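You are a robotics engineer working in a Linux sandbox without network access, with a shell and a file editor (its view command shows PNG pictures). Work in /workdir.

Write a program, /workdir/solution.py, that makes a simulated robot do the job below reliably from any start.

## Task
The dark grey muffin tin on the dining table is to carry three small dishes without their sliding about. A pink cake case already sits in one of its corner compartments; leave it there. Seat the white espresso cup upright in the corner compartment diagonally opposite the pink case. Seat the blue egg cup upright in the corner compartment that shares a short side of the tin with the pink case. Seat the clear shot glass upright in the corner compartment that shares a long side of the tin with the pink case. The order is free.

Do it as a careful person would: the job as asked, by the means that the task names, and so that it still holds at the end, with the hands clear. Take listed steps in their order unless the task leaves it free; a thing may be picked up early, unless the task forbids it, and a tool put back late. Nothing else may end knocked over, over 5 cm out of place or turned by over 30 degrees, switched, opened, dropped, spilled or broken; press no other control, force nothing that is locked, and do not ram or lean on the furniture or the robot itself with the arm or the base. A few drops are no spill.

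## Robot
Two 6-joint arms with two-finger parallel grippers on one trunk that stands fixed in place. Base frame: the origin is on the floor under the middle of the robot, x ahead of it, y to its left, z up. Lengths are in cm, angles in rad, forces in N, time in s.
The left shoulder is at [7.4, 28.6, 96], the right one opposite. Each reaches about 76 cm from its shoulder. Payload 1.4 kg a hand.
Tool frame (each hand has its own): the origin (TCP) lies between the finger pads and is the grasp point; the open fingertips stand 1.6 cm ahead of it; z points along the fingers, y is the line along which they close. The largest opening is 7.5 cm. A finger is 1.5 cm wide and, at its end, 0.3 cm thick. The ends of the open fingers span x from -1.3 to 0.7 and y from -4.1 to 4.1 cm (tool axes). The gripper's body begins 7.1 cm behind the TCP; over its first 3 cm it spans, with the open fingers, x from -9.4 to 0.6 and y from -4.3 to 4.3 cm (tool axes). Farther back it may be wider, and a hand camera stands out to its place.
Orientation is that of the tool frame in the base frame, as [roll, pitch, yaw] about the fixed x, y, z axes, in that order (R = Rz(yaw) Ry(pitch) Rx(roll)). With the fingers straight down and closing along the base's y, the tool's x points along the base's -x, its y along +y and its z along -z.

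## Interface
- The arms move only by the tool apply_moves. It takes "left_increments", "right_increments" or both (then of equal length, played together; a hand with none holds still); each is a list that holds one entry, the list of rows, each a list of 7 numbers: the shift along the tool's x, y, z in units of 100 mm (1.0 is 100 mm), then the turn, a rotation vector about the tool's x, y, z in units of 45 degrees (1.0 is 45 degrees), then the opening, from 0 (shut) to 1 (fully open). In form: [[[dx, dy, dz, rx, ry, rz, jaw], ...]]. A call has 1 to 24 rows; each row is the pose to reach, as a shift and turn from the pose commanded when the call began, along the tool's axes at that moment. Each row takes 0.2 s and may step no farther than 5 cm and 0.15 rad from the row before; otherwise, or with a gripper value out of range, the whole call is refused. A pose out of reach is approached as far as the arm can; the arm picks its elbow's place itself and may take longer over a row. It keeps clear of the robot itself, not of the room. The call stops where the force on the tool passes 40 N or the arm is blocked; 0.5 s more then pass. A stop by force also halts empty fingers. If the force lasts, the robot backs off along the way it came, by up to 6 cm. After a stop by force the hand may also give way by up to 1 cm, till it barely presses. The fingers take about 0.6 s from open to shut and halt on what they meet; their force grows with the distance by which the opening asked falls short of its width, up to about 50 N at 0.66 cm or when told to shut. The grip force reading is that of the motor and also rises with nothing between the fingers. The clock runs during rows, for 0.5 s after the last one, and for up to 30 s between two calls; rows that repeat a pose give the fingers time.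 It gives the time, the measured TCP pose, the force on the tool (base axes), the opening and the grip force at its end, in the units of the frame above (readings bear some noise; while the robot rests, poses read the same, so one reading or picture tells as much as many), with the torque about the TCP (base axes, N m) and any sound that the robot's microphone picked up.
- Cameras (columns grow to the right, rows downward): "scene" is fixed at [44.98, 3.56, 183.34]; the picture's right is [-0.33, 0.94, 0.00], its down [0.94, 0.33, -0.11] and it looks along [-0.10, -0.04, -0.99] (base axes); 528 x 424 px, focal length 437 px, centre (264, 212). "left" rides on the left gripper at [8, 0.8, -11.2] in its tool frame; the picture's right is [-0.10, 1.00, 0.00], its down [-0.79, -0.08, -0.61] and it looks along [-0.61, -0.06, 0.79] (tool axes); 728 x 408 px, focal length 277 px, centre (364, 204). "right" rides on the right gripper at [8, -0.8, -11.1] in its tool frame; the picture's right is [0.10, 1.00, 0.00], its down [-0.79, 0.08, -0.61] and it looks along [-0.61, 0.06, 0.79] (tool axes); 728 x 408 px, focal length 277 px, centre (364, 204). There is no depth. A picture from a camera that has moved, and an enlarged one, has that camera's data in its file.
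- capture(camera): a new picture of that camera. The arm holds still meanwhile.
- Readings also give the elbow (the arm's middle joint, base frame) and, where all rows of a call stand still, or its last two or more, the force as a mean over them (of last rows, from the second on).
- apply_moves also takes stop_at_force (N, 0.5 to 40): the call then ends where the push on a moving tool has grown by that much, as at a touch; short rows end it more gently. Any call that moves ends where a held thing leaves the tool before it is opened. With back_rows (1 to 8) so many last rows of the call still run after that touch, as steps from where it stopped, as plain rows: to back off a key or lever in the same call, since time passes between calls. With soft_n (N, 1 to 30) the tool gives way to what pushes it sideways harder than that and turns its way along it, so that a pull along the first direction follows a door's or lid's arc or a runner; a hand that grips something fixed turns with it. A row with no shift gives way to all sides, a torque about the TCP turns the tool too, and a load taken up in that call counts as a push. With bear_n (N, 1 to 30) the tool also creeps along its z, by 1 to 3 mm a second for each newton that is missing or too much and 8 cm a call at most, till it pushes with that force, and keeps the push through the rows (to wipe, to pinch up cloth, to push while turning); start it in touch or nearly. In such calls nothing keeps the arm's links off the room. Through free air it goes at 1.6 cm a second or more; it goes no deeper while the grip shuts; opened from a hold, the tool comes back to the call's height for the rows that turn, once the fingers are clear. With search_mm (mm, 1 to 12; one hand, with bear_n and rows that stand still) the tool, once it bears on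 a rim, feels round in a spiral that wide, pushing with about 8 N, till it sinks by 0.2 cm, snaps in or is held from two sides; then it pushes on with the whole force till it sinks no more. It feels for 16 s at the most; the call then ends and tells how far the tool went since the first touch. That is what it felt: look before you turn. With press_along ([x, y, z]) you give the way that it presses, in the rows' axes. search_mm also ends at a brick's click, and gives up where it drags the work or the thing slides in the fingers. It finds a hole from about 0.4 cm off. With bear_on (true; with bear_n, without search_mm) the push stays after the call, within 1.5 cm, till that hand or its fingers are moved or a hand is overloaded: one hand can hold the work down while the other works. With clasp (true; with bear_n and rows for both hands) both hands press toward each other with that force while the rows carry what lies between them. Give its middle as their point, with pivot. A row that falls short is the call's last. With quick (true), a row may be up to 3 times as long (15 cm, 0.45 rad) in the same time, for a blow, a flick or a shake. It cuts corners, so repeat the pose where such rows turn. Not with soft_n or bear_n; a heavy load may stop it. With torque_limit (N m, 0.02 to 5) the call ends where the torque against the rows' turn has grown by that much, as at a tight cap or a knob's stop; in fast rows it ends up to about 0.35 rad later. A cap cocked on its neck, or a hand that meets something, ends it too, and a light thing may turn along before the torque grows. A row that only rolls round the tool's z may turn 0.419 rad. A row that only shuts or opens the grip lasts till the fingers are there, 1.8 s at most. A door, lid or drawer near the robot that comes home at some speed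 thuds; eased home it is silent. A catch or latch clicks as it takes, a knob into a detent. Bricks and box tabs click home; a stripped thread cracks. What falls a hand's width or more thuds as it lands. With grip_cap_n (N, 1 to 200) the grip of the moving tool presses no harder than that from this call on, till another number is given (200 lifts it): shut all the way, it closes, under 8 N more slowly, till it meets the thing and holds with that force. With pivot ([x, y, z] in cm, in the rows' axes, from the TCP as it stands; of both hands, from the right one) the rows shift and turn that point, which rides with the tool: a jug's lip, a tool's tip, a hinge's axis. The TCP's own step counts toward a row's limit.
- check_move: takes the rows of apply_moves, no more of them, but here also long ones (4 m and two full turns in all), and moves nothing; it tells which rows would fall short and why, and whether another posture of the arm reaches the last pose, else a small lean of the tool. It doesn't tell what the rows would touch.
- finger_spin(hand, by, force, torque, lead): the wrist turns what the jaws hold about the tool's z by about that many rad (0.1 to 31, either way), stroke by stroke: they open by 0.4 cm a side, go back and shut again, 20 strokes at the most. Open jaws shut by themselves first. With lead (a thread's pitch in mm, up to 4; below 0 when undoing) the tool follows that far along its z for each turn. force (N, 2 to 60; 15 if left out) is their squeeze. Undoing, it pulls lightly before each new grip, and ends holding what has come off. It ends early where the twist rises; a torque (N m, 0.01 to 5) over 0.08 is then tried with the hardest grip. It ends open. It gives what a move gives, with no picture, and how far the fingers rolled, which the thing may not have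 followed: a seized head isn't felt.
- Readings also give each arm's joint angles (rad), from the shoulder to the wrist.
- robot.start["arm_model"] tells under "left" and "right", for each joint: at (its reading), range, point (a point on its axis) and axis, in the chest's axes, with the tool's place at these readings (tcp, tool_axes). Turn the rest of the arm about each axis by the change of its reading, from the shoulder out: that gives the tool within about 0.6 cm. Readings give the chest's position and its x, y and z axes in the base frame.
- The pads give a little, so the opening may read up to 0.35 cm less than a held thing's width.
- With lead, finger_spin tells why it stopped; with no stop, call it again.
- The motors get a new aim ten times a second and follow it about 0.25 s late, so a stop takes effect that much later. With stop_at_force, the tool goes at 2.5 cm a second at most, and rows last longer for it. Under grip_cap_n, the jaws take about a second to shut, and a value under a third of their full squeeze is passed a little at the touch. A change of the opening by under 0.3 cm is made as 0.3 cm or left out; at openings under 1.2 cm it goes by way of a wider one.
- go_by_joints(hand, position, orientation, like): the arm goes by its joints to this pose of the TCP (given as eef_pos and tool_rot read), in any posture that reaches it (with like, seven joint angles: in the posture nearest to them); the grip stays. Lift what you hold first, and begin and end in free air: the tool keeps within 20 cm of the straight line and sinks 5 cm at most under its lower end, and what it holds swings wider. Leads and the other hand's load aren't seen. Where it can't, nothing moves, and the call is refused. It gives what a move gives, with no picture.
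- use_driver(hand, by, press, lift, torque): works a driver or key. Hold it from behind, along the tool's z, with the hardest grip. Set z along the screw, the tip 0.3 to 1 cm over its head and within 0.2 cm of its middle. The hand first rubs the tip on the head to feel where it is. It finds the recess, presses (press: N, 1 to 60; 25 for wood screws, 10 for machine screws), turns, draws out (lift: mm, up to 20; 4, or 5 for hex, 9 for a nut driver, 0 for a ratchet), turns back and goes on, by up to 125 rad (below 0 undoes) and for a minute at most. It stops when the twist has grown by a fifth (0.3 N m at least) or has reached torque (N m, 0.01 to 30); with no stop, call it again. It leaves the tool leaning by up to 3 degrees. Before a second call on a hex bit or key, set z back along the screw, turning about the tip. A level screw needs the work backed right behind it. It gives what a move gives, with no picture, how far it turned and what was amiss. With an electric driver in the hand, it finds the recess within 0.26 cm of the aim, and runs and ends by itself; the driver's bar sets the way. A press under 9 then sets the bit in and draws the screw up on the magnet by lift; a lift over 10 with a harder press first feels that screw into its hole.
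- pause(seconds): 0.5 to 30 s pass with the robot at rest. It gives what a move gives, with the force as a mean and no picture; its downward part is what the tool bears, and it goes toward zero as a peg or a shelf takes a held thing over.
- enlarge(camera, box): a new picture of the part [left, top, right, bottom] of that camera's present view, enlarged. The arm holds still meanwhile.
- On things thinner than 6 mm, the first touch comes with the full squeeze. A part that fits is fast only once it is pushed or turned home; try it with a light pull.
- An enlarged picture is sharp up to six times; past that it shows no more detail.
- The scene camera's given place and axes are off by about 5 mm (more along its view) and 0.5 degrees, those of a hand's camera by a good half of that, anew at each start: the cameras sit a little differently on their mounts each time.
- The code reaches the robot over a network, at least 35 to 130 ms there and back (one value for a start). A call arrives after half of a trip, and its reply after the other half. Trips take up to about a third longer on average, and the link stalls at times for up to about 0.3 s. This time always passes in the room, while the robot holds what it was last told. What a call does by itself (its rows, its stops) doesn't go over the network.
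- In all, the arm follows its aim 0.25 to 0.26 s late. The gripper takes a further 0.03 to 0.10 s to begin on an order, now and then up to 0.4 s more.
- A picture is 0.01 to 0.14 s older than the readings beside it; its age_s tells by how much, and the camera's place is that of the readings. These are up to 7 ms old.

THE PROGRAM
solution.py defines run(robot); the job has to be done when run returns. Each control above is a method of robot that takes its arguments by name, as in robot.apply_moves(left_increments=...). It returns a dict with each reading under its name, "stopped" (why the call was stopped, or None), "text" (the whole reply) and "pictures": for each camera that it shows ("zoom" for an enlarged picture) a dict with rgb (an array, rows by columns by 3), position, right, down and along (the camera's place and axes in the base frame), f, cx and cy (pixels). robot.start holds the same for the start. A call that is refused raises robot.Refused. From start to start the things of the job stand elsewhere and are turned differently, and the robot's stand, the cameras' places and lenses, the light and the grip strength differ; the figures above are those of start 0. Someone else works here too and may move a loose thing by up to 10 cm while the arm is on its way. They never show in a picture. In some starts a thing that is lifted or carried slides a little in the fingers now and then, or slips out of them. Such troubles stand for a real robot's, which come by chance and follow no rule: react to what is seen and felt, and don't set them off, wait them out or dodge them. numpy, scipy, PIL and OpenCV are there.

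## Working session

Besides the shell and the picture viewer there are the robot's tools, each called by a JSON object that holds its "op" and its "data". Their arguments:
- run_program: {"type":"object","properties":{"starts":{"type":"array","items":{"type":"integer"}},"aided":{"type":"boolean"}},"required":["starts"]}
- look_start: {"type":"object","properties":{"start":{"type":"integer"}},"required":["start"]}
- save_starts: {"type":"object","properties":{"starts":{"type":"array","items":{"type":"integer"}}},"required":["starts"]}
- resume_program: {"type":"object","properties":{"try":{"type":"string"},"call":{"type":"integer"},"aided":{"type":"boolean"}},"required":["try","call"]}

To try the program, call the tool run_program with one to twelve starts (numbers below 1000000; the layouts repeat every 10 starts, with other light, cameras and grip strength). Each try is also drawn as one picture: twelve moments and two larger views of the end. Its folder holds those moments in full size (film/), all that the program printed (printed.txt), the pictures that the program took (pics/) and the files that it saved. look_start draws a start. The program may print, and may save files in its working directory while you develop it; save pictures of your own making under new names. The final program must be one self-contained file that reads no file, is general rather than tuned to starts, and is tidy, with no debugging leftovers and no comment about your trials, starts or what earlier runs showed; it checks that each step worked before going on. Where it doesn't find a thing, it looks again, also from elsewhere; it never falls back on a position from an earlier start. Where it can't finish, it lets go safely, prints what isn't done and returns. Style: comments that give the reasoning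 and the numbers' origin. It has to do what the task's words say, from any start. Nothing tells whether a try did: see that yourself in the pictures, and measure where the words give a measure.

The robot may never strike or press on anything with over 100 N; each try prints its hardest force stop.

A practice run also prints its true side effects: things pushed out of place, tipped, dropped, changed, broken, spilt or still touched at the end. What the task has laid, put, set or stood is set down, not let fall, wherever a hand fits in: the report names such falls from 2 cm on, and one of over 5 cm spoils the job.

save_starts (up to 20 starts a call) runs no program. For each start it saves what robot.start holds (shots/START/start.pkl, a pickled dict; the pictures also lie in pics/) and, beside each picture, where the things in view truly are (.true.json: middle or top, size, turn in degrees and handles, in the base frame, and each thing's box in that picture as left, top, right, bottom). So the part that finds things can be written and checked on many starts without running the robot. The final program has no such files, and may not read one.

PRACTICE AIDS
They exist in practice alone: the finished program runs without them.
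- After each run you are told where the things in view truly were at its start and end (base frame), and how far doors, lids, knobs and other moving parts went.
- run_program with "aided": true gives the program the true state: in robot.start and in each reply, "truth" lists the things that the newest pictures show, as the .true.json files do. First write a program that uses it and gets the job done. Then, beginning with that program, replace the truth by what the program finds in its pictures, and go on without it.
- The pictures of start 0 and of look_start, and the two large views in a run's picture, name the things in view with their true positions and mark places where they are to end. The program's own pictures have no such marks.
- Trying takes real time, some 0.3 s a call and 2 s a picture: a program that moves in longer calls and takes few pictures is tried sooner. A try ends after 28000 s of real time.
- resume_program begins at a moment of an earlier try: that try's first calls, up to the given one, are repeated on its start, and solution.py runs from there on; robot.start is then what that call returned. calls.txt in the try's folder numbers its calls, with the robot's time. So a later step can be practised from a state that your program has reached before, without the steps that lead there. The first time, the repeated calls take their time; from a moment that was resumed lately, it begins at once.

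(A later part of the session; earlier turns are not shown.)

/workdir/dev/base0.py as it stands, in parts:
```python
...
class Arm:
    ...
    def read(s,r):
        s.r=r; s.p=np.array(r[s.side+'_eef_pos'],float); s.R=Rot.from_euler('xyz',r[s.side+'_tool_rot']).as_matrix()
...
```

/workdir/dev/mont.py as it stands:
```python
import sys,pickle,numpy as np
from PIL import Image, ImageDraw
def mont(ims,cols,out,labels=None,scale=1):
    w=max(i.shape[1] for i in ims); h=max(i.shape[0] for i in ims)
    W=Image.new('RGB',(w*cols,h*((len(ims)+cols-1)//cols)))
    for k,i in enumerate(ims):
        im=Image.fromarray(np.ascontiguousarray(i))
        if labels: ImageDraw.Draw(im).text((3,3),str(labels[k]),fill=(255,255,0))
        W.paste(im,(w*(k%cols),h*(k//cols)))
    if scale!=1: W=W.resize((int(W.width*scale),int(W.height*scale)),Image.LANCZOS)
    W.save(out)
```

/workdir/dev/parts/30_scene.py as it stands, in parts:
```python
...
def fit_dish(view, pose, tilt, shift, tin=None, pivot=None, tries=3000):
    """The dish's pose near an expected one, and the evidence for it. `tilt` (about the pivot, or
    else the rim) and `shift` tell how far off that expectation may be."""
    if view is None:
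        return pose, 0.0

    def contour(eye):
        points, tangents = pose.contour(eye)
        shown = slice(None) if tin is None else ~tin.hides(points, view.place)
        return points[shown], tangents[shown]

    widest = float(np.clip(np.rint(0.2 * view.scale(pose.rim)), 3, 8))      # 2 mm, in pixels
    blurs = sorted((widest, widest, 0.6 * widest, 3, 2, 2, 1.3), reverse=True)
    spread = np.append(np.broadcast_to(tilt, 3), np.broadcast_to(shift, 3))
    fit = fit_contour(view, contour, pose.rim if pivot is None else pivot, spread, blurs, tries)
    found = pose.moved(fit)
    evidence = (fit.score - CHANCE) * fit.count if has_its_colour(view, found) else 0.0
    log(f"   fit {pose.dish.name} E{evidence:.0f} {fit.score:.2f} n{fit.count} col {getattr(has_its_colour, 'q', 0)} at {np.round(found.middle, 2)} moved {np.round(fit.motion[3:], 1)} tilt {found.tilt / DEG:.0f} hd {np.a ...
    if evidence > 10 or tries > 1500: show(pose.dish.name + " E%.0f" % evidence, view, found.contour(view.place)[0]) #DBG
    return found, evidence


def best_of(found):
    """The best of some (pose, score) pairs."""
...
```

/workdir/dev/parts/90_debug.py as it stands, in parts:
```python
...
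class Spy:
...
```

```bash
cd /workdir; cat dev/parts/50_job*; cat dev/parts/90_debug*; cat dev/build.sh dev/scen.py
```

```text
# ------------------------------------------------------------------------------------- the job

# The far seat first, so that the hand need not reach over the glass.
DISHES = (CUP, GLASS, EGG_CUP)
# Middles of the squares, 22 cm wide, in which the table is searched for a lost dish.
TILES = at_height(grid((42, 64), (-44, -22, 0, 22, 44)).reshape(-1, 2), TIN_TOP_Z + 1)
ROUNDS = 30         # four if all goes well; a fall costs up to four more
MOST_FAILURES = 6   # with one dish, or with the survey


class Job:
    def __init__(self, robot):
        self.robot = robot
        self.arms = [Arm(robot, "left"), Arm(robot, "right")]
        self.room = self.first_view = None
        self.last_seen = {}         # each dish's latest pose, also in a hand
        self.seated = set()         # seen from near in their seats, and not moved since
        self.fresh = set()          # those of them that were seen after the latest grip
        self.failures = Counter()   # by dish; None stands for the survey

    # -- going places

    def travel(self, arm, tcp, axes):
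        """Go over everything to a pose, or with a dish in hand to a place just above it."""
        path = route(self.room, arm, tcp, axes)
        if path[0][0][2] > arm.tcp[2] + 1:
            arm.move(*path[0], CARRY)
        arm.move(*path[-1], TRAVEL if arm.held is None else CARRY, via=path[1:-1])
        if arm.held is None and path[-1][0][2] > tcp[2] + 1:
            arm.move(tcp, axes, CARRY)

    def park(self, arm, swing=50 * DEG):
        """Take the hand out of the overhead camera's way, at the height where it began."""
        yaw = np.sign(arm.base[1]) * swing
        tcp, axes = at_height(arm.base + 27 * heading(yaw), 98), tool_axes(yaw / 2, 15 * DEG)
        if norm(arm.tcp - tcp) < 3:
            return
        if arm.tcp[2] > 92 or self.room is None:
            arm.move(tcp, axes)
        else:
            self.travel(arm, tcp, axes)

    def face(self, arm, point, distance):
        """Point the open hand at a place from that far away, as steeply as the arm can."""
        for other in self.arms:
            if other is not arm:
                self.park(other)
        axes = np.array([tool_axes(arm.bearing(point), lean) for lean in np.arange(10, 51, 5) * DEG])
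        tcps = point - distance * axes[:, :, 2]
        easy = np.flatnonzero(arm.leeway(arm.joints_for(tcps, axes)) > 0.15)
        if not len(easy):
            raise Trouble("a place is out of reach")
        self.travel(arm, tcps[easy[0]], axes[easy[0]])

    def align(self, arm):
        """Before an arm's first work, learn over the tin what its readings are off by."""
        tin = self.room.tin
        for nearer, distance in ((4, 14), (7, 18), (10, 13)):
            if arm.aligned:
                return
            self.face(arm, tin.centre - nearer * heading(arm.bearing(tin.centre)), distance)
            arm.align(arm.look(), tin, self.room.poses.values())
        if not arm.aligned:
            raise Trouble(f"the {arm.side} camera does not make out the tin")

    def nearest_arm(self, point):
        arm = min(self.arms, key=lambda arm: norm(point - arm.base))
        self.align(arm)
        return arm

    # -- finding

    def survey(self):
        """Find the tin and the dishes from above, with the hands out of the way."""
        for swing in np.array([50, 80, 30]) * DEG:
            for arm in self.arms:
                self.park(arm, swing)
            view = View(self.robot.capture(camera="scene")["pictures"]["scene"])
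            tin = find_tin(view)
            if tin is not None:
                break
        else:
            raise Trouble("the tin with the pink case is not to be seen")
        log("SURVEY tin", np.round(tin.centre, 2), np.round(tin.axes[0], 3)) #DBG
        self.first_view = self.first_view or view
        room = Room(view, tin)
        self.seated = {dish for dish in self.seated if self.is_still_seated(room, dish)}
        room.poses.update({dish: self.last_seen[dish] for dish in self.seated})
        # What is found is blanked out for the rest, so the plainest dish comes first.
        for search in (self.confirm, self.search):
            for dish in (EGG_CUP, CUP, GLASS):
                pose = None if dish in room.poses else search(room, dish)
                if pose is not None:
                    # From so far away the distance is unsure, but the dish rests on something.
                    room.poses[dish] = room.settled(room.dropped(pose, pose.middle - view.place))
        room.map_clutter()
        self.room = room
        self.last_seen.update(room.poses)

    def from_above(self, room, pose):
        return room.blank(enlarge(self.robot, "scene", room.overhead, pose.middle, 8), pose.dish)

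    def is_still_seated(self, room, dish):
        """Whether later work has left a seated dish as it was."""
        pose = self.last_seen[dish]
        return room.is_seated(pose) and (dish in self.fresh or fit_dish(
            self.from_above(room, pose), pose, 1 * DEG, 0.3, room.tin)[1] > LIKELY)

    def confirm(self, room, dish):
        """The dish's pose, if it plainly is where it was last seen."""
        if dish not in self.last_seen:
            return None
        pose = self.last_seen[dish]
        pose, evidence = fit_dish(self.from_above(room, pose), pose, 2 * DEG, 0.4, room.tin)
        return pose if evidence > SURE else None

    def search(self, room, dish):
        """The dish's likeliest pose, if any. It is sought where the table has changed since the
        start, however it may lie there, and wherever there is a ring like its rim."""
        view = room.blank(room.overhead, dish)
        found = [(None, LIKELY)]
        for place in changed_places(view, self.first_view):
            guess = Pose.around(dish, place, UP)
            found.append(identify(self.from_above(room, guess), room.tin, guess, 3.0))
        for guess in standing_guesses(view, room.tin, dish)[:4]:
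            if best_of(found)[1] < SURE:
                found.append(fit_dish(self.from_above(room, guess), guess, 2 * DEG, 0.4, room.tin))
        return best_of(found)[0]

    def sweep(self, dish):
        """Look for a dish with the hands' cameras where the overhead one shows none."""
        last = self.last_seen.get(dish, self.room.tin.seat(dish)).middle
        for tile in [at_height(last, TILES[0, 2]), *TILES[np.argsort(norm(TILES - last))]]:
            try:
                arm = self.nearest_arm(tile)
                self.face(arm, tile, 18)
            except Trouble:
                continue
            view = arm.look()
            arm.align(view, self.room.tin, self.room.poses.values())
            blanked = self.room.blank(view, dish)
            for shift in at_height(grid((-8, 0, 8), (-8, 0, 8)).reshape(-1, 2), 0):
                for guess in any_guesses(blanked, self.room.tin, dish, tile + shift, 4.2, 5.0)[:1]:
                    zoom = self.room.blank(arm.look_closely(view, guess), dish)
                    pose, score = identify(zoom, self.room.tin, guess)
                    if score > SURE:
                        return self.note(pose)
        raise Trouble(f"the {dish.name} is not to be found")

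    def note(self, pose):
        self.room.poses[pose.dish] = self.last_seen[pose.dish] = self.room.settled(pose)
        return self.room.poses[pose.dish]

    def sight(self, arm, pose, tilt, shift):
        """Measure a dish with the hand's camera, near where it is expected. If it does not fit
        well, or `tilt` is None, it is tried every way round."""
        view = arm.look()
        arm.align(view, self.room.tin, [*self.room.others(pose.dish), pose])
        zoom = self.room.blank(arm.look_closely(view, pose), pose.dish)
        found = fit_dish(zoom, pose, tilt or 8 * DEG, shift, self.room.tin)
        if tilt is None or found[1] < LIKELY:
            found = best_of([found, identify(zoom, self.room.tin, pose, 2.0)])
        if found[1] < LIKELY:
            raise Trouble(f"the {pose.dish.name} is not where it was")
        return found[0]

    # -- handling

    def advance(self, dish):
        """Bring a dish one move nearer to its seat, or see that it is there."""
        log("ADVANCE", dish.name) #DBG
        pose = self.room.poses.get(dish) or self.sweep(dish)
        arm = self.nearest_arm(pose.middle)
        self.face(arm, pose.middle, 11)
        plain = pose.tilt == 0      # it stands on the table
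        pose = self.note(self.sight(arm, pose, 1 * DEG if plain else None, 0.8))
        if not self.room.is_seated(pose):
            seat = self.room.tin.seat(dish)
            if any(other.clearance(seat.hull()).min() < 0 for other in self.room.others(dish)):
                raise Trouble(f"something is in the way of the {dish.name}")
            pose = self.shift(pose)
        if self.room.is_seated(pose):
            self.seated.add(dish)
            self.fresh.add(dish)

    def shift(self, pose):
        """Pick a dish up and put it down. Returns its pose as seen afterwards."""
        planner = Planner(self.room, self.arms, pose.dish)
        hold = planner.pick(pose)
        if not hold.arm.aligned:
            self.align(hold.arm)
            planner = Planner(self.room, self.arms, pose.dish)
            hold = planner.pick(pose)
        arm = hold.arm
        for other in self.arms:
            if other is not arm:
                self.park(other)
        self.fresh.clear()
        self.grip(hold, pose)
        try:
            goal, put = self.carry(planner, arm)
            self.set_down(goal, put)
        except (Trouble, self.robot.Refused):
            self.put_back(pose, hold)
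            raise
        pose = self.note(self.sight(arm, self.last_seen[pose.dish], 4 * DEG, 0.4))
        if norm(pose.middle - goal.middle) > 2.5 or angle_between(pose.axis, goal.axis) > 0.5:
            raise Trouble(f"the {pose.dish.name} did not stay as it was put")
        return pose

    def grip(self, hold, pose):
        """Close in on a dish step by step and grip it."""
        arm, planned = hold.arm, pose
        tcp, axes = hold.fitted_to(pose)
        self.travel(arm, tcp - APPROACH * axes[:, 2], axes)
        arm.set_gap(hold.gap)
        for back in (3.0, 0, 0, 0, None):
            seen = self.sight(arm, pose, 1 * DEG if planned.tilt == 0 else 3 * DEG, 0.4)
            # The plan's margins hold only near to what it was made for.
            if norm(seen.middle - planned.middle) > 2 or angle_between(seen.axis, planned.axis) > 0.3:
                self.note(seen)
                raise Trouble(f"the {pose.dish.name} is not as it seemed")
            pose = Pose(pose.dish, seen.rim, self.room.settled(seen).axis)
            tcp, axes = hold.fitted_to(pose)
            # A pad is 1.5 cm wide; within a third of that it bears on the dish's widest part.
            off = norm(tcp - arm.tcp)
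            log("   grip error", np.round((arm.tcp - tcp) @ axes, 2)) #DBG
            if off < (0.3 if back is not None else 0.5):
                break
            if back is None:
                raise Trouble("the hand does not settle on its place")
            arm.move(tcp - back * axes[:, 2], axes, CREEP, within=0.4 if back else 0.25)
        held = pose.in_hand(arm.tcp, arm.axes)
        arm.set_gap(0)
        log("   gap", arm.gap) #DBG
        if not arm.grips(pose.dish):
            self.let_go(arm, hold.gap)
            raise Trouble(f"the fingers have missed the {pose.dish.name}")
        arm.held = held.centred()

    def watch(self, arm):
        """Measure the dish in the hand, as it may slide there. Returns whether the wells are
        where they should be, or None if they are out of view."""
        dish, tin = arm.held.dish, self.room.tin
        if not arm.grips(dish):
            raise Trouble(f"the {dish.name} has slipped")
        view = arm.look()
        fits = arm.align(view, tin, [*self.room.others(dish), arm.load])
        zoom = self.room.blank(arm.look_closely(view, arm.load), dish)
        if zoom is None:
            return fits
        # In the tool frame: the dish can slide and swing between the pads, but not across them.
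        zoom.place, zoom.axes = (zoom.place - arm.tcp) @ arm.axes, arm.axes.T @ zoom.axes
        held = arm.held.centred()
        for swing, slide, tries in ((3, 0.2, 3000), (14, 0.6, 8000)):
            seen, evidence = fit_dish(zoom, held, np.array([1, swing, 1]) * DEG,
                                      (slide, 0.04, slide), pivot=np.zeros(3), tries=tries)
            if evidence > LIKELY and seen.clearance(FINGERTIP / 2) < 0:
                arm.held = seen
                break
        log("   held", np.round(arm.held.rim, 2), np.round(arm.held.axis, 2)) #DBG
        return fits

    def carry(self, planner, arm):
        """Lift the dish and take it over its goal. Returns the goal and the hold there."""
        goal, put = planner.put(arm)
        arm.move(*route(self.room, arm, put.tcp, put.axes)[0], CARRY)
        self.watch(arm)
        for _ in range(3):
            before = arm.held.axis
            goal, put = planner.put(arm)
            self.travel(arm, put.tcp, put.axes)
            if self.watch(arm) is False and self.room.tin.distance(goal.middle) < 0:
                raise Trouble("the tin is not where it was")
            if angle_between(before, arm.held.axis) < 3 * DEG:
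                break
        return goal, put

    def set_down(self, goal, hold):
        """Lower the dish, steering by what the camera sees of it and of the tin, and let go
        once it is seen to be down."""
        arm = hold.arm
        # The arm gives 1 cm to 5 N, so aiming a little too low is a light touch. Away from the
        # tin the hand's height is less sure.
        if self.room.tin.distance(goal.middle) < 0:
            heights, near = (TIN_TOP_Z + 0.7 - goal.bottom, 1.0, -0.25), 0.4
        else:
            heights, near = (1.0, -0.6), 0.8
        for _ in range(3):
            for height in heights:
                dish = arm.held.in_room(np.zeros(3), hold.axes)
                tcp = at_height(goal.foot - dish.foot, goal.bottom - dish.bottom + height)
                arm.move(tcp, hold.axes, CREEP, within=0.3 if height > 0 else None)
                self.watch(arm)
            log("   down", np.round(arm.load.foot - goal.foot, 2)) #DBG
            if arm.load.bottom < goal.bottom + near:
                self.let_go(arm, hold.gap)
                return
        raise Trouble(f"the {goal.dish.name} does not go down")

    def let_go(self, arm, gap):
        """Open the fingers and draw the hand back along them."""
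        arm.relax()
        if arm.held is not None:
            self.last_seen[arm.held.dish], arm.held = arm.load, None
        arm.set_gap(gap)
        arm.move(arm.tcp - APPROACH * arm.axes[:, 2], arm.axes, CARRY)
        arm.set_gap(FULL_GAP)

    def put_back(self, pose, hold):
        """End a move that has gone wrong: if the dish is still in the hand, return it."""
        arm = hold.arm
        if arm.held is not None:
            arm.set_gap(0)      # gives the fingers time to shut, if the dish is gone
            if arm.grips(pose.dish):
                self.travel(arm, hold.tcp, hold.axes)
                self.watch(arm)
                self.set_down(pose, hold)

    def free_hands(self):
        """Leave the hands open and above everything. A dish that could not even be put back is
        lowered onto whatever is under it, so that it does not fall."""
        for arm in self.arms:
            if arm.held is not None and arm.grips(arm.held.dish):
                with suppress(Trouble, self.robot.Refused):
                    floor = TIN_TOP_Z if self.room.tin.distance(arm.load.middle) < 1 else TABLE_Z
                    arm.move(arm.tcp + min(floor - arm.load.bottom, 0) * UP, arm.axes, CREEP)
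                with suppress(Trouble, self.robot.Refused):
                    self.let_go(arm, FULL_GAP)
            if arm.held is not None:
                self.last_seen[arm.held.dish], arm.held = self.room.dropped(arm.load), None
            with suppress(Trouble, self.robot.Refused):
                if arm.tcp[2] < 87:     # the fingertips may be among the dishes
                    arm.move(arm.tcp - APPROACH * arm.axes[:, 2], arm.axes, CARRY)
                if arm.jaw < 1:
                    arm.set_gap(FULL_GAP)

    def next_dish(self):
        """The dish to work on; after a failure the others get their turn first."""
        left = [dish for dish in DISHES
                if dish not in self.seated and self.failures[dish] < MOST_FAILURES]
        return min(left, key=lambda dish: self.failures[dish], default=None)


def run(robot):
    robot = Spy(robot) #DBG
    job = Job(robot)
    for _ in range(ROUNDS):
        dish = None
        try:
            job.survey()
            dish = job.next_dish()
            if dish is None:
                break
            job.advance(dish)
        except (Trouble, robot.Refused) as trouble:
            print(f"Starting afresh, as {trouble}.")
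            log("TROUBLE", trouble) #DBG
            job.failures[dish] += 1
            job.free_hands()
        if job.failures[None] >= MOST_FAILURES:
            break
    for dish in DISHES:
        if dish not in job.seated:
            print(f"Not done: the {dish.name} was not seen upright in its compartment.")




def log(*a):
    with open("log.txt", "a") as f:
        print(*a, file=f)


_shown = [0]
def show(tag, view, points):
    import os
    os.makedirs("dbg", exist_ok=True)
    im = view.rgb.copy()
    im[view.free == 0] //= 2
    for p in view.project(points):
        if abs(p).max() < 3000:
            cv2.circle(im, (int(p[0] * 8), int(p[1] * 8)), 8, (0, 255, 0), -1, cv2.LINE_AA, 3)
    cv2.putText(im, f"{_shown[0]} c{Spy.calls} {tag}", (4, view.size[1] - 8), 0, 0.7, (255, 255, 0), 2)
    cv2.imwrite(f"dbg/{_shown[0]:03d}.jpg", im[..., ::-1], [cv2.IMWRITE_JPEG_QUALITY, 85])
    log(f"      [dbg {_shown[0]} call {Spy.calls}]")
    _shown[0] += 1


class Spy:
    calls = 0
    truth = {}
    def __init__(self, robot):
        self.r, self.start, self.Refused, self.last = robot, robot.start, robot.Refused, {}
        self.note(robot.start)
    def note(self, reply):
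        import json
        for t in reply.get("truth") or []:
            if "centre" in t and t["name"] in ("espresso cup", "shot glass", "egg cup", "muffin tin", "cake case"):
                now = (*t["centre"], t["tilt"])
                Spy.truth[t["name"]] = t
                if self.last.get(t["name"]) != now:
                    self.last[t["name"]] = now
                    log(f"      TRUTH {t['name']} {t['centre']} tilt {t['tilt']} c{Spy.calls}")
        if Spy.truth:
            with open("truth.jsonl", "a") as f:
                print(json.dumps([Spy.calls, Spy.truth]), file=f)
        for line in reply["text"].split("\n"):
            if "sound" in line or "heard" in line:
                log("      TEXT", line)
        if reply.get("stopped"):
            log("      STOPPED", reply["stopped"], f"c{Spy.calls}", reply.get("left_finger_gap"), reply.get("right_finger_gap"))
    def __getattr__(self, name):
        def call(**kw):
            Spy.calls += 1
            reply = getattr(self.r, name)(**kw)
            self.note(reply)
            return reply
        return call


def show_map(room):
    v = room.overhead.copy()
    v.rgb = v.rgb.copy()
    v.rgb[room.to_rough == 0] //= 2
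    v.rgb[room.to_clutter == 0] = (255, 0, 0)
    show("clutter", v, np.vstack([room.free_spots(EGG_CUP, np.array([6, y, 92])) for y in (30, -30)] + [p.hull()[-16:] for p in room.poses.values()]))


def log_joints(arm, before, goal, command, within):
    import json
    with open("joints.jsonl", "a") as f:
        print(json.dumps([arm.side, arm.held and arm.held.dish.name, within, before.tolist(), goal.tolist(), command.tolist(), arm.inverse(*arm.reading).tolist()]), file=f)
#!/bin/bash
# dev build: with debug lines. "final": strip them. "scen MODES": add the practice scenario.
cd /workdir
if [ "$1" = final ]; then cat dev/parts/[1-8]*.py | grep -v '#DBG' | sed -e :a -e '/^\n*$/{$d;N;ba' -e '}' > solution.py
else cat dev/parts/*.py > solution.py; fi
if [ "$1" = scen ]; then sed "s/= MODES/= $2/" dev/scen.py >> solution.py; fi
cat dev/parts/*.py > dev/lib.py
python3 -m py_compile solution.py && wc -l solution.py


# Practice only: lets each dish go once in an awkward way, so that the recovery can be tried.
SCEN_MODES = MODES
_carry = Job.carry
_count = Counter()


def _awkward(self, planner, arm):
    dish = arm.held.dish
    _count[dish] += 1
    if _count[dish] > 1:
        return _carry(self, planner, arm)
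    rng = np.random.default_rng(int(self.robot.start["pictures"]["scene"]["rgb"].sum()) + len(dish.name))
    goal, put = planner.put(arm)
    start = arm.load
    arm.move(*route(self.room, arm, put.tcp, put.axes)[0], CARRY)
    mode = rng.choice(SCEN_MODES)
    for _ in range(300):
        if mode == "table":
            tilt, place, floor = rng.uniform(30, 50) * DEG, start.middle + 2 * heading(rng.uniform(-1.5, 1.5)), TABLE_Z + 0.3
            way = rng.uniform(-2.0, 2.0)
        else:
            tilt, floor, way = rng.uniform(0, 35) * DEG, TIN_TOP_Z + 1.2, rng.uniform(-np.pi, np.pi)
            place = start.middle + rng.uniform(0.45, 1.15) * (goal.middle - start.middle) + rng.normal(size=3) * 1.5
            if self.room.tin.distance(place) > 0.5:
                continue
        axis = np.sin(tilt) * heading(way) + np.cos(tilt) * UP
        pose = Pose.around(dish, place, axis)
        pose = pose.shifted((floor - pose.bottom) * UP)
        if min(o.clearance(pose.hull()).min() for o in self.room.others(dish)) < 1 or self.room.tin.clearance(pose.hull()).min() < 0.3:
            continue
        hold = planner.holds(arm, pose, [arm.held])[0]
        if hold.cost < 50:
            break
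    else:
        return _carry(self, planner, arm)
    log(f"SCEN {mode} {dish.name} at {np.round(pose.middle, 1)} tilt {tilt / DEG:.0f} way {way / DEG:.0f}")
    self.travel(arm, hold.tcp, hold.axes)
    arm.move(hold.tcp, hold.axes, CREEP)
    arm.set_gap(FULL_GAP)
    raise Trouble("SCEN let go")


Job.carry = _awkward
_put_back = Job.put_back
Job.put_back = lambda self, pose, hold: _put_back(self, pose, hold) if hold.arm.jaw == 0 else None
```

```bash
cd /workdir; ls; ls runs 2>/dev/null | tail -20; cat dev/pq.sh dev/pr.sh dev/dbg.py dev/ev.py; dev/pq.sh 16 4 | sed -n '230,420p' | cut -c1-220
```

```text
__pycache__
dev
pics
runs
shots
solution.py
start0
v
009_start13
009_start14
009_start15
009_start16
009_start17
009_start18
009_start19
009_start2
010_start14
011_start1
012_start0
012_start1
012_start17
012_start2
013_start3
013_start4
014_start0
015_start0
016_start3
016_start4
#!/bin/bash
# compact log without weak fits
/workdir/dev/pr.sh $1 $2 | grep -v "align\|fingers\|cake case" | grep -v "fit .* E-\|fit .* E[0-9] " | sed 's/col \[[^]]*\] //; s/moved \[[^]]*\] //; s/shot glass/G/; s/espresso cup/C/; s/egg cup/Egg/' | cut -c1-200
#!/usr/bin/env python3
import sys,re,glob
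s=open(glob.glob(f'/workdir/runs/{int(sys.argv[1]):03d}_start{sys.argv[2]}/log.txt')[0]).read()
print(re.sub(' +',' ',re.sub(r'\n\s+\[dbg (\d+) call (\d+)\]',r' [#\1 c\2]',s)))
import sys,glob,cv2; sys.path.insert(0,'/workdir/dev')
from mont import mont
run=glob.glob(f'/workdir/runs/{int(sys.argv[1]):03d}_start{sys.argv[2]}')[0]; ids=[]
for a in sys.argv[3].split(','): ids+=list(range(int(a.split('-')[0]),int(a.split('-')[-1])+1))
ims=[cv2.imread(f'{run}/dbg/{i:03d}.jpg') for i in ids]; ims=[i[...,::-1] for i in ims if i is not None]
cols=int(sys.argv[4]) if len(sys.argv)>4 else 4
mont(ims,cols,'/workdir/v/a.png',scale=min(1,1500/cols/max(i.shape[1] for i in ims)))
#!/usr/bin/env python3
# events of a batch: grips, slips, moves by others, troubles, weakest accepted fits
import sys,re,glob,os
for d in sorted(glob.glob(f'/workdir/runs/{int(sys.argv[1]):03d}_start*')):
    L=open(d+'/log.txt').read().split('\n'); print('==',os.path.basename(d))
    last={}; o=[]
    for l in L:
        m=re.match(r'\s+TRUTH (.*) \[(.*)\] tilt (\d+) c(\d+)',l)
        if m:
            n,p,t,c=m.group(1),[float(x) for x in m.group(2).split(',')],int(m.group(3)),m.group(4)
            if n in last:
                q,u=last[n]; dist=((p[0]-q[0])**2+(p[1]-q[1])**2)**.5
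                if abs(t-u)>4 or (dist>1 and abs(p[2]-q[2])<0.15 and p[2]<79): o.append(f'[{n} {q}/{u}->{p}/{t} c{c}]')
            last[n]=(p,t)
        elif re.search('STOPPED|TROUBLE|TEXT|^SCEN',l): o.append('<'+l.strip().replace('; the commanded pose is now the measured one','')+'>')
        elif l.startswith('ADVANCE'): o.append('A:'+l.split()[1])
        elif l.startswith('   gap'): o.append(l.strip())
    print(' '.join(o), '| END', {k.split()[0]:v[1] for k,v in last.items() if v[1]})
 TRUTH G [35.2, -17.7, 83.5] tilt 6 c220
 move right [ 35.2 -18.3 85.3] miss [-0.08 -0.02 -0.14] gap 4.44
 fit G E13 0.68 n39 at [0.8 0.12 1.29] tilt 117 hd -178 [#111 c222]
 fit G E14 0.69 n41 at [1.24 0.09 0.88] tilt 116 hd -178 [#112 c222]
 held [-1.64 0.03 0.09] [-0.91 -0.02 -0.41]
 TRUTH G [49.7, -30.2, 84.5] tilt 46 c224
 TRUTH G [51.3, -44.4, 83.4] tilt 84 c225
 move right [ 51.7 -44.3 83.8] miss [ 0.13 0.08 -0.02] gap 4.44
 fit G E17 0.71 n46 at [ 0.74 -0.01 1.39] tilt 117 hd -179 [#114 c227]
 held [-1.7 -0.04 0.12] [-0.89 -0.01 -0.46]
 TRUTH G [51.2, -44.5, 79.6] tilt 84 c228
 move right [ 51.7 -44.4 80.1] miss [ 0.14 0.21 -0.12] gap 4.44
 fit G E14 0.66 n45 at [0.9 0.06 1.23] tilt 113 hd -179 [#115 c230]
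 fit G E14 0.67 n44 at [0.91 0.06 1.24] tilt 112 hd -179 [#116 c230]
 held [-1.7 -0.04 0.12] [-0.89 -0.01 -0.46]
 TRUTH G [51.1, -44.7, 78.2] tilt 84 c231
 move right [ 51.7 -44.4 78.5] miss [0.06 0.06 0.1 ] gap 4.44
 fit G E11 0.62 n43 at [0.86 0.06 1.25] tilt 115 hd -179 [#117 c233]
 fit G E15 0.66 n48 at [ 0.36 -0.01 1.74] tilt 114 hd -179 [#118 c233]
 held [-1.7 -0.04 0.12] [-0.89 -0.01 -0.46]
 down [ 0.06 0.11 -0.62]
 TRUTH G [51.1, -44.7, 78.0] tilt 84 c234
 TRUTH G [51.0, -44.7, 77.9] tilt 85 c235
 move right [ 52.5 -42.5 83.9] miss [ 0.14 -0.02 0.44] gap 6.06
TROUBLE the tin is not where it was
 move right [ 53.6 -40.8 90.1] miss [ 0.23 -0.07 0.16] gap 7.44
 move right [ 53.9 -40.8 93.7] miss [ 0.48 -0. 0.96] gap 7.44
 move right [ 23.4 -50.7 98. ] miss [-0.06 0.04 -0.12] gap 7.44
SURVEY tin [43.92 -5.82 79.35] [-0. 1. 0.]
 fit Egg E61 0.90 n111 at [49.57 26.89 78.59] tilt 0 hd 129 [#119 c242]
 fit C E69 0.88 n129 at [ 44.63 -34.13 79.08] tilt 86 hd 112 [#120 c243]
 fit G E24 0.59 n99 at [ 51.24 -45.89 77.24] tilt 85 hd 60 [#121 c244]
 changes 0.011804736 [([33.0, -31.0], 17.5), ([29.0, -62.0], 12.9), ([31.0, 53.0], 12.1), ([49.0, 30.0], 11.4), ([32.0, 58.0], 10.1), ([51.0, -44.0], 10.0), ([26.0, 53.0], 9.9), ([24.0, -62.0], 9.2), 
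 fit G E27 0.64 n92 at [ 51.1 -45.62 77.85] tilt 87 hd 58 [#122 c249]
ADVANCE Egg
 move left [47.7 27. 89.2] miss [ 0.2 0.1 -0.01] gap 7.5
 fit Egg E70 0.93 n122 at [49.67 26.95 78.33] tilt 0 hd 28 [#129 c256]
 PLAN stage 0 cost 0.7 goal [52.2 6.2 78.8] tilt 0 left grip [-0.1 0. -0.1] pitch 20 z [ 0.24 -0.24 -0.94] y [0.71 0.71 0. ] gap 6.0
 move left [48.2 28.5 89.1] miss [ 0.04 0.06 -0.1 ] gap 7.5
 move left [48.2 28.5 86.3] miss [ 0.1 0.06 -0.02] gap 7.5
 fit Egg E62 0.88 n117 at [49.61 27.3 78.51] tilt 0 hd 51 [#131 c261]
 grip error [ 0.03 -0.16 -5.71]
 move left [48.8 28.1 83.6] miss [-0. -0. 0.06] gap 6.0
 fit Egg E56 0.84 n113 at [49.56 27.09 78.37] tilt 0 hd 54 [#133 c264]
 grip error [ 0.14 0.09 -3.13]
 move left [49.5 27.2 80.7] miss [0.19 0.08 0.06] gap 6.0
 fit Egg E55 0.82 n117 at [49.5 27.22 78.43] tilt 0 hd 28 [#135 c267]
 grip error [-0.03 0.12 -0.04]
 TRUTH Egg [49.9, 27.9, 78.4] tilt 0 c268
 gap 4.44
 PLAN stage 0 cost 0.3 goal [52.2 6.2 78.8] tilt 0 left grip [-0.1 0. -0. ] pitch 20 z [ 0.29 -0.17 -0.94] y [0.5 0.87 0. ] gap 6.0
 TRUTH Egg [49.5, 27.8, 82.8] tilt 1 c269
 move left [49.7 27.4 85.6] miss [-0.31 -0.05 -0.39] gap 4.44
 fit Egg E42 0.85 n85 at [ 0.73 -0.05 2.17] tilt 160 hd 177 [#137 c271]
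 held [-0.1 -0. -0.09] [-0.34 0.02 -0.94]
 PLAN stage 0 cost 0.3 goal [52.2 6.2 78.8] tilt 0 left grip [-0.1 -0. -0.1] pitch 20 z [ 0.3 -0.17 -0.94] y [0.54 0.84 0.02] gap 6.0
 TRUTH Egg [52.0, 7.2, 82.8] tilt 1 c272
 move left [52.2 6.2 85.5] miss [-0.29 0.11 -0.37] gap 4.44
 fit Egg E41 0.83 n84 at [ 0.76 -0.04 2.13] tilt 160 hd 177 [#139 c274]
 held [-0.07 -0. -0.12] [-0.35 0.02 -0.94]
 TRUTH Egg [51.8, 7.1, 81.7] tilt 1 c275
 move left [52.2 6.2 84.7] miss [-0.37 -0.01 -0.74] gap 4.44
 TRUTH Egg [51.9, 7.0, 82.2] tilt 1 c276
 move left [52.2 6.2 84.7] miss [-0.2 0.12 -0.3 ] gap 4.44
 TRUTH Egg [52.3, 6.8, 82.7] tilt 1 c277
 move left [52.2 6.2 84.7] miss [ 0.21 -0.07 0.27] gap 4.44
 fit Egg E39 0.83 n81 at [ 0.76 -0.05 2.12] tilt 160 hd 177 [#141 c279]
 held [-0.06 -0.01 -0.13] [-0.35 0.02 -0.94]
 TRUTH Egg [52.4, 6.9, 80.4] tilt 1 c280
 move left [52.2 6.2 82.1] miss [ 0.15 -0.12 0.34] gap 4.44
 TRUTH Egg [52.4, 7.0, 80.3] tilt 1 c281
 move left [52.2 6.2 82.1] miss [ 0.15 -0.02 0.21] gap 4.44
 TRUTH Egg [52.4, 7.0, 80.2] tilt 1 c282
 fit Egg E37 0.82 n79 at [ 0.75 -0.05 2.13] tilt 160 hd 177 [#143 c283]
 held [-0.07 -0. -0.12] [-0.34 0.02 -0.94]
 TRUTH Egg [52.4, 7.0, 79.0] tilt 1 c284
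 move left [52.2 6.2 80.9] miss [ 0.06 -0.03 0.28] gap 4.44
 fit Egg E31 0.74 n81 at [ 0.73 -0.05 2.15] tilt 160 hd 177 [#145 c286]
 held [-0.08 -0. -0.11] [-0.34 0.02 -0.94]
 down [ 0.13 -0.04 0.06]
 TRUTH Egg [52.5, 7.0, 79.1] tilt 1 c287
 TRUTH Egg [52.5, 7.1, 78.9] tilt 0 c288
 move left [50.6 7.2 87. ] miss [ 0.38 -0.16 0.47] gap 6.06
 fit Egg E53 0.84 n108 at [52.43 6.22 78.92] tilt 0 hd 117 [#147 c292]
 move left [23.4 50.7 98. ] miss [0.28 0.15 0.66] gap 7.44
SURVEY tin [43.93 -5.84 79.35] [0. 1. 0.]
 fit C E72 0.91 n130 at [ 44.63 -34.12 79.18] tilt 86 hd 112 [#148 c295]
 fit G E30 0.67 n92 at [ 51.1 -45.59 77.94] tilt 87 hd 59 [#149 c296]
 changes 0.011583829 [([33.0, -31.0], 17.8), ([31.0, 58.0], 14.8), ([30.0, -62.0], 13.0), ([31.0, 53.0], 12.7), ([26.0, 53.0], 11.5), ([52.0, 10.0], 11.2), ([51.0, -44.0], 10.4), ([49.0, 31.0], 10.2),
ADVANCE C
 move right [ 42.8 -34.1 93.3] miss [-0.12 -0.07 0.16] gap 7.44
 move right [ 42.8 -34.1 89.7] miss [-0.23 -0.04 0.1 ] gap 7.44
 fit C E55 0.84 n114 at [ 44.52 -34.14 78.88] tilt 85 hd 112 [#155 c308]
 fit C E55 0.83 n114 at [ 44.52 -34.14 78.88] tilt 85 hd 112 [#156 c308]
 fit C E55 0.83 n114 at [ 44.52 -34.14 78.88] tilt 85 hd 112 [#157 c308]
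 PLAN stage 0 cost 5.0 goal [ 52.2 -17.8 79.9] tilt 0 right grip [-1.4 0. -0.5] pitch 60 z [ 0.37 -0.31 -0.88] y [-0.91 -0.34 -0.26] gap 7.0
 move right [ 42.4 -34.2 92.5] miss [-0.07 0.08 -0.08] gap 7.44
 move right [ 41.8 -31.1 93.4] miss [-0.3 -0.21 -0.2 ] gap 7.44
 move right [ 41.8 -31.1 84.5] miss [-0.14 -0.01 0.17] gap 7.44
 fit C E44 0.95 n74 at [ 44.27 -34.38 79.53] tilt 89 hd 109 [#158 c315]
 grip error [-0.24 0.13 -5.83]
 move right [ 42.7 -32.2 82.3] miss [-0.02 -0.1 0.29] gap 7.05
 fit C E44 0.95 n73 at [ 44.24 -34.46 79.47] tilt 89 hd 109 [#159 c318]
 grip error [ 0.16 -0.01 -3.33]
 move right [ 43.8 -33.3 79.6] miss [ 0.17 -0.02 -0.01] gap 7.05
 fit C E34 0.86 n68 at [ 44.25 -34.17 79.34] tilt 89 hd 110 [#160 c321]
 grip error [ 0.26 -0.09 0. ]
 TRUTH C [44.8, -33.4, 78.7] tilt 86 c322
 gap 5.82
 PLAN stage 0 cost 2.1 goal [ 52.2 -17.8 79.9] tilt 0 right grip [-1.6 0. -0.5] pitch 60 z [ 0.61 0.61 -0.51] y [-0.71 0.71 0. ] gap 7.5
 TRUTH C [44.4, -33.4, 82.8] tilt 86 c323
 move right [ 44.1 -33.2 84.2] miss [-0.29 -0.12 -0.43] gap 5.82
 fit C E29 0.94 n50 at [0.83 0.04 0.71] tilt 116 hd -179 [#161 c325]
 held [-1.64 0.02 -0.49] [-0.9 -0.01 -0.44]
 PLAN stage 0 cost 2.9 goal [ 52.2 -17.8 79.9] tilt 0 right grip [-1.6 0. -0.5] pitch 64 z [ 0.64 0.64 -0.44] y [-0.71 0.7 -0.01] gap 7.0
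 TRUTH C [46.6, -29.2, 82.3] tilt 63 c326
 TRUTH C [50.3, -23.5, 83.5] tilt 33 c327
 TRUTH C [52.1, -17.3, 83.3] tilt 1 c328
 move right [ 52.1 -18.1 85.3] miss [-0.26 -0.06 -0.57] gap 5.82
 fit C E17 0.68 n51 at [0.78 0.03 0.81] tilt 112 hd -180 [#163 c330]
 held [-1.76 0.02 -0.24] [-0.92 -0.01 -0.38]
 PLAN stage 0 cost 4.3 goal [ 52.2 -17.8 79.9] tilt 0 right grip [-1.7 0. -0.4] pitch 64 z [ 0.63 0.63 -0.45] y [-0.71 0.71 -0.01] gap 7.4
 TRUTH C [51.6, -17.3, 82.0] tilt 2 c331
 move right [ 52. -18.1 83.8] miss [-0.59 -0.1 -0.75] gap 5.82
 fit C E13 0.60 n51 at [0.8 0.04 0.8 ] tilt 112 hd -179 [#165 c333]
 held [-1.76 0.02 -0.24] [-0.92 -0.01 -0.38]
 TRUTH C [51.9, -16.9, 82.3] tilt 2 c334
 move right [ 52.1 -18. 84. ] miss [-0.38 0. -0.53] gap 5.82
 TRUTH C [52.1, -16.9, 82.5] tilt 1 c335
 move right [ 52.1 -18. 84. ] miss [-0.16 -0.12 -0.32] gap 5.82
 TRUTH C [52.3, -16.9, 82.7] tilt 1 c336
 move right [ 52.1 -18. 84. ] miss [-0. 0.06 -0.06] gap 5.82
 fit C E10 0.54 n53 at [0.15 0.01 1.31] tilt 115 hd -179 [#168 c338]
 held [-1.76 0.02 -0.24] [-0.92 -0.01 -0.38]
 TRUTH C [52.0, -16.9, 80.8] tilt 1 c339
 move right [ 52.1 -18. 82. ] miss [-0.33 -0.03 -0.24] gap 5.82
 TRUTH C [52.4, -16.8, 81.1] tilt 1 c340
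 move right [ 52.1 -18. 82. ] miss [ 0.1 -0.04 0.1 ] gap 5.82
 fit C E12 0.62 n46 at [-0.3 -0.03 1.8 ] tilt 113 hd 180 [#172 c342]
 held [-1.76 0.02 -0.24] [-0.92 -0.01 -0.38]
 TRUTH C [52.8, -16.7, 79.9] tilt 1 c343
 TRUTH Egg [52.5, 7.3, 78.9] tilt 0 c343
 TRUTH muffin tin [44.2, -4.9, 77.7] tilt 0 c343
 move right [ 52.1 -18. 80.8] miss [-0.07 0.26 0.53] gap 5.82
 held [-1.76 0.02 -0.24] [-0.92 -0.01 -0.38]
 down [-0.08 0.28 0.38]
 TRUTH C [52.7, -16.8, 79.9] tilt 2 c347
 move right [ 48.3 -21.6 84. ] miss [0.16 0.1 0.28] gap 7.32
TROUBLE the C is not where it was
 move right [ 44.6 -25.4 86.8] miss [0.24 0.25 0.54] gap 7.32
 move right [ 44.9 -25.1 97. ] miss [ 0.3 -0.26 0.69] gap 7.32
 move right [ 23.4 -50.7 98. ] miss [ 0.34 -0.18 0.29] gap 7.32
SURVEY tin [44.1 -5.77 79.35] [-0.018 1. 0. ]
 fit Egg E60 0.87 n115 at [52.34 6.44 79.37] tilt 1 hd 170 [#178 c356]
 fit C E93 0.90 n170 at [ 52.56 -17.53 80.39] tilt 2 hd -161 [#179 c357]
 fit G E28 0.64 n96 at [ 51.22 -45.8 77.42] tilt 86 hd 59 [#180 c358]
 changes 0.011963403 [([33.0, -31.0], 17.2), ([29.0, -62.0], 14.7), ([31.0, 57.0], 12.7), ([51.0, 9.0], 12.5), ([27.0, 54.0], 12.1), ([54.0, -14.0], 11.2), ([49.0, -19.0], 11.2), ([32.0, 52.0], 10.7),
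 fit G E12 0.65 n40 at [52.26 6.7 80.44] tilt 165 hd -169 [#181 c362]
ADVANCE G
 move right [ 46.7 -44. 97.7] miss [ 0.31 -0.36 0.33] gap 7.32
 fit G E31 0.81 n66 at [ 51.09 -45.99 77.19] tilt 84 hd 57 [#187 c374]
 fit G E31 0.81 n67 at [ 51.12 -46.06 77.07] tilt 86 hd 56 [#188 c374]
 fit G E23 0.71 n64 at [ 50.98 -45.75 77.63] tilt 78 hd 61 [#189 c374]
 move right [ 39.1 -42.9 98.1] miss [ 0.33 -0.13 0.13] gap 7.32
 fit G E37 0.91 n66 at [ 50.7 -45.7 78.03] tilt 87 hd 57 [#191 c388]
 fit G E26 0.74 n68 at [ 51.51 -45.95 76.95] tilt 90 hd 54 [#192 c388]
 fit G E22 0.70 n64 at [ 50.53 -45.38 78.5 ] tilt 77 hd 65 [#193 c388]
 fit G E10 0.50 n65 at [ 49.98 -45.37 78.75] tilt 94 hd -123
 fit G E11 0.50 n72 at [ 50.14 -45.41 78.55] tilt 94 hd -123 [#194 c388]
 move right [ 48.9 -45.1 93.3] miss [ 0.5 -0.17 0.34] gap 7.32
 move right [ 48.9 -45.1 88.9] miss [ 0.41 -0.1 0.07] gap 7.32
 fit G E32 0.84 n66 at [ 51.15 -45.23 77.61] tilt 87 hd 57 [#195 c392]
 fit G E32 0.83 n66 at [ 51.14 -45.23 77.63] tilt 87 hd 57 [#196 c392]
 fit G E33 0.83 n68 at [ 51.16 -45.24 77.6 ] tilt 87 hd 57 [#197 c392]
 fit G E33 0.83 n68 at [ 51.15 -45.23 77.62] tilt 87 hd 57 [#198 c392]
 PLAN stage 2 cost 104.5 goal [ 36. -17.9 79.2] tilt 0 right grip [-0.9 0. -0.2] pitch 60 z [-0.05 -0.48 -0.88] y [-0.79 0.55 -0.26] gap 5.4
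 move right [ 49.3 -45.2 93.3] miss [ 0.45 -0.12 0.23] gap 7.32
 move right [ 52.4 -40.8 94.2] miss [ 0.42 -0.08 -0.39] gap 7.32
 move right [ 52.4 -40.8 83.7] miss [0.36 0.03 0.06] gap 7.32
 fit G E24 0.71 n66 at [ 50.37 -45.08 78.56] tilt 87 hd 58 [#199 c398]
 grip error [-0.76 -0.9 -5.63]
 move right [ 51.4 -42. 81.5] miss [ 0.38 0.2 -0.01] gap 5.43
 move right [ 51.4 -42. 81.5] miss [-0.2 -0.14 -0.07] gap 5.43
 fit G E25 0.72 n68 at [ 50.35 -45.18 78.67] tilt 89 hd 58 [#200 c402]
 grip error [ 0.11 0.21 -2.88]
 TRUTH G [51.1, -44.7, 77.9] tilt 85 c403
 move right [ 51.3 -43.6 78.9] miss [0.43 0.14 0.42] gap 5.43
 move right [ 51.3 -43.6 78.9] miss [ 0.23 -0.04 0.29] gap 5.43
 move right [ 51.3 -43.6 78.9] miss [ 0.22 -0.02 0.29] gap 5.43
 fit G E20 0.70 n57 at [ 50.58 -44.98 78.14] tilt 86 hd 57 [#201 c407]
 grip error [ 0.41 -0.26 -0.54]
```

```bash
cd /workdir; python3 - <<'E'
p='dev/parts/30_scene.py'; s=open(p).read()
s=s.replace('''    return found, evidence


def best_of''','''    dump_fit(view, pose, tilt, shift, tin, pivot, tries, found, evidence) #DBG
    return found, evidence


def best_of''')
open(p,'w').write(s)
p='dev/parts/90_debug.py'; s=open(p).read()
s+='''

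_dumped = {}
def dump_fit(view, pose, tilt, shift, tin, pivot, tries, found, evidence):
    import os, pickle, sys
    os.makedirs("fits", exist_ok=True)
    key = (Spy.calls, view.rgb.shape)
    png = None
    if key not in _dumped:
        _dumped[key] = len(_dumped)
        cv2.imwrite(f"fits/{_dumped[key]:03d}.png", view.rgb[..., ::-1])
    pack = lambda p: (p.dish.name, p.rim, p.axis)
    f, callers = sys._getframe(2), []
    while f is not None and len(callers) < 6:
        callers.append(f.f_code.co_name); f = f.f_back
    with open("fits/fits.pkl", "ab") as out:
        pickle.dump(dict(img=_dumped[key], call=Spy.calls, place=view.place, axes=view.axes, f=view.f, centre=view.centre,
                         free=cv2.imencode(".png", view.free)[1], pose=pack(pose), found=pack(found), evidence=evidence,
                         tilt=tilt, shift=shift, tin=tin and (tin.centre, tin.axes), pivot=pivot, tries=tries,
                         truth=dict(Spy.truth), callers=callers), out)
'''
open(p,'w').write(s)
E
dev/build.sh; df -h /workdir | tail -1; du -sh runs
```

```text
1703 solution.py
/dev/vda        252G  3.0G   79G   4% /
1.3G	runs
```

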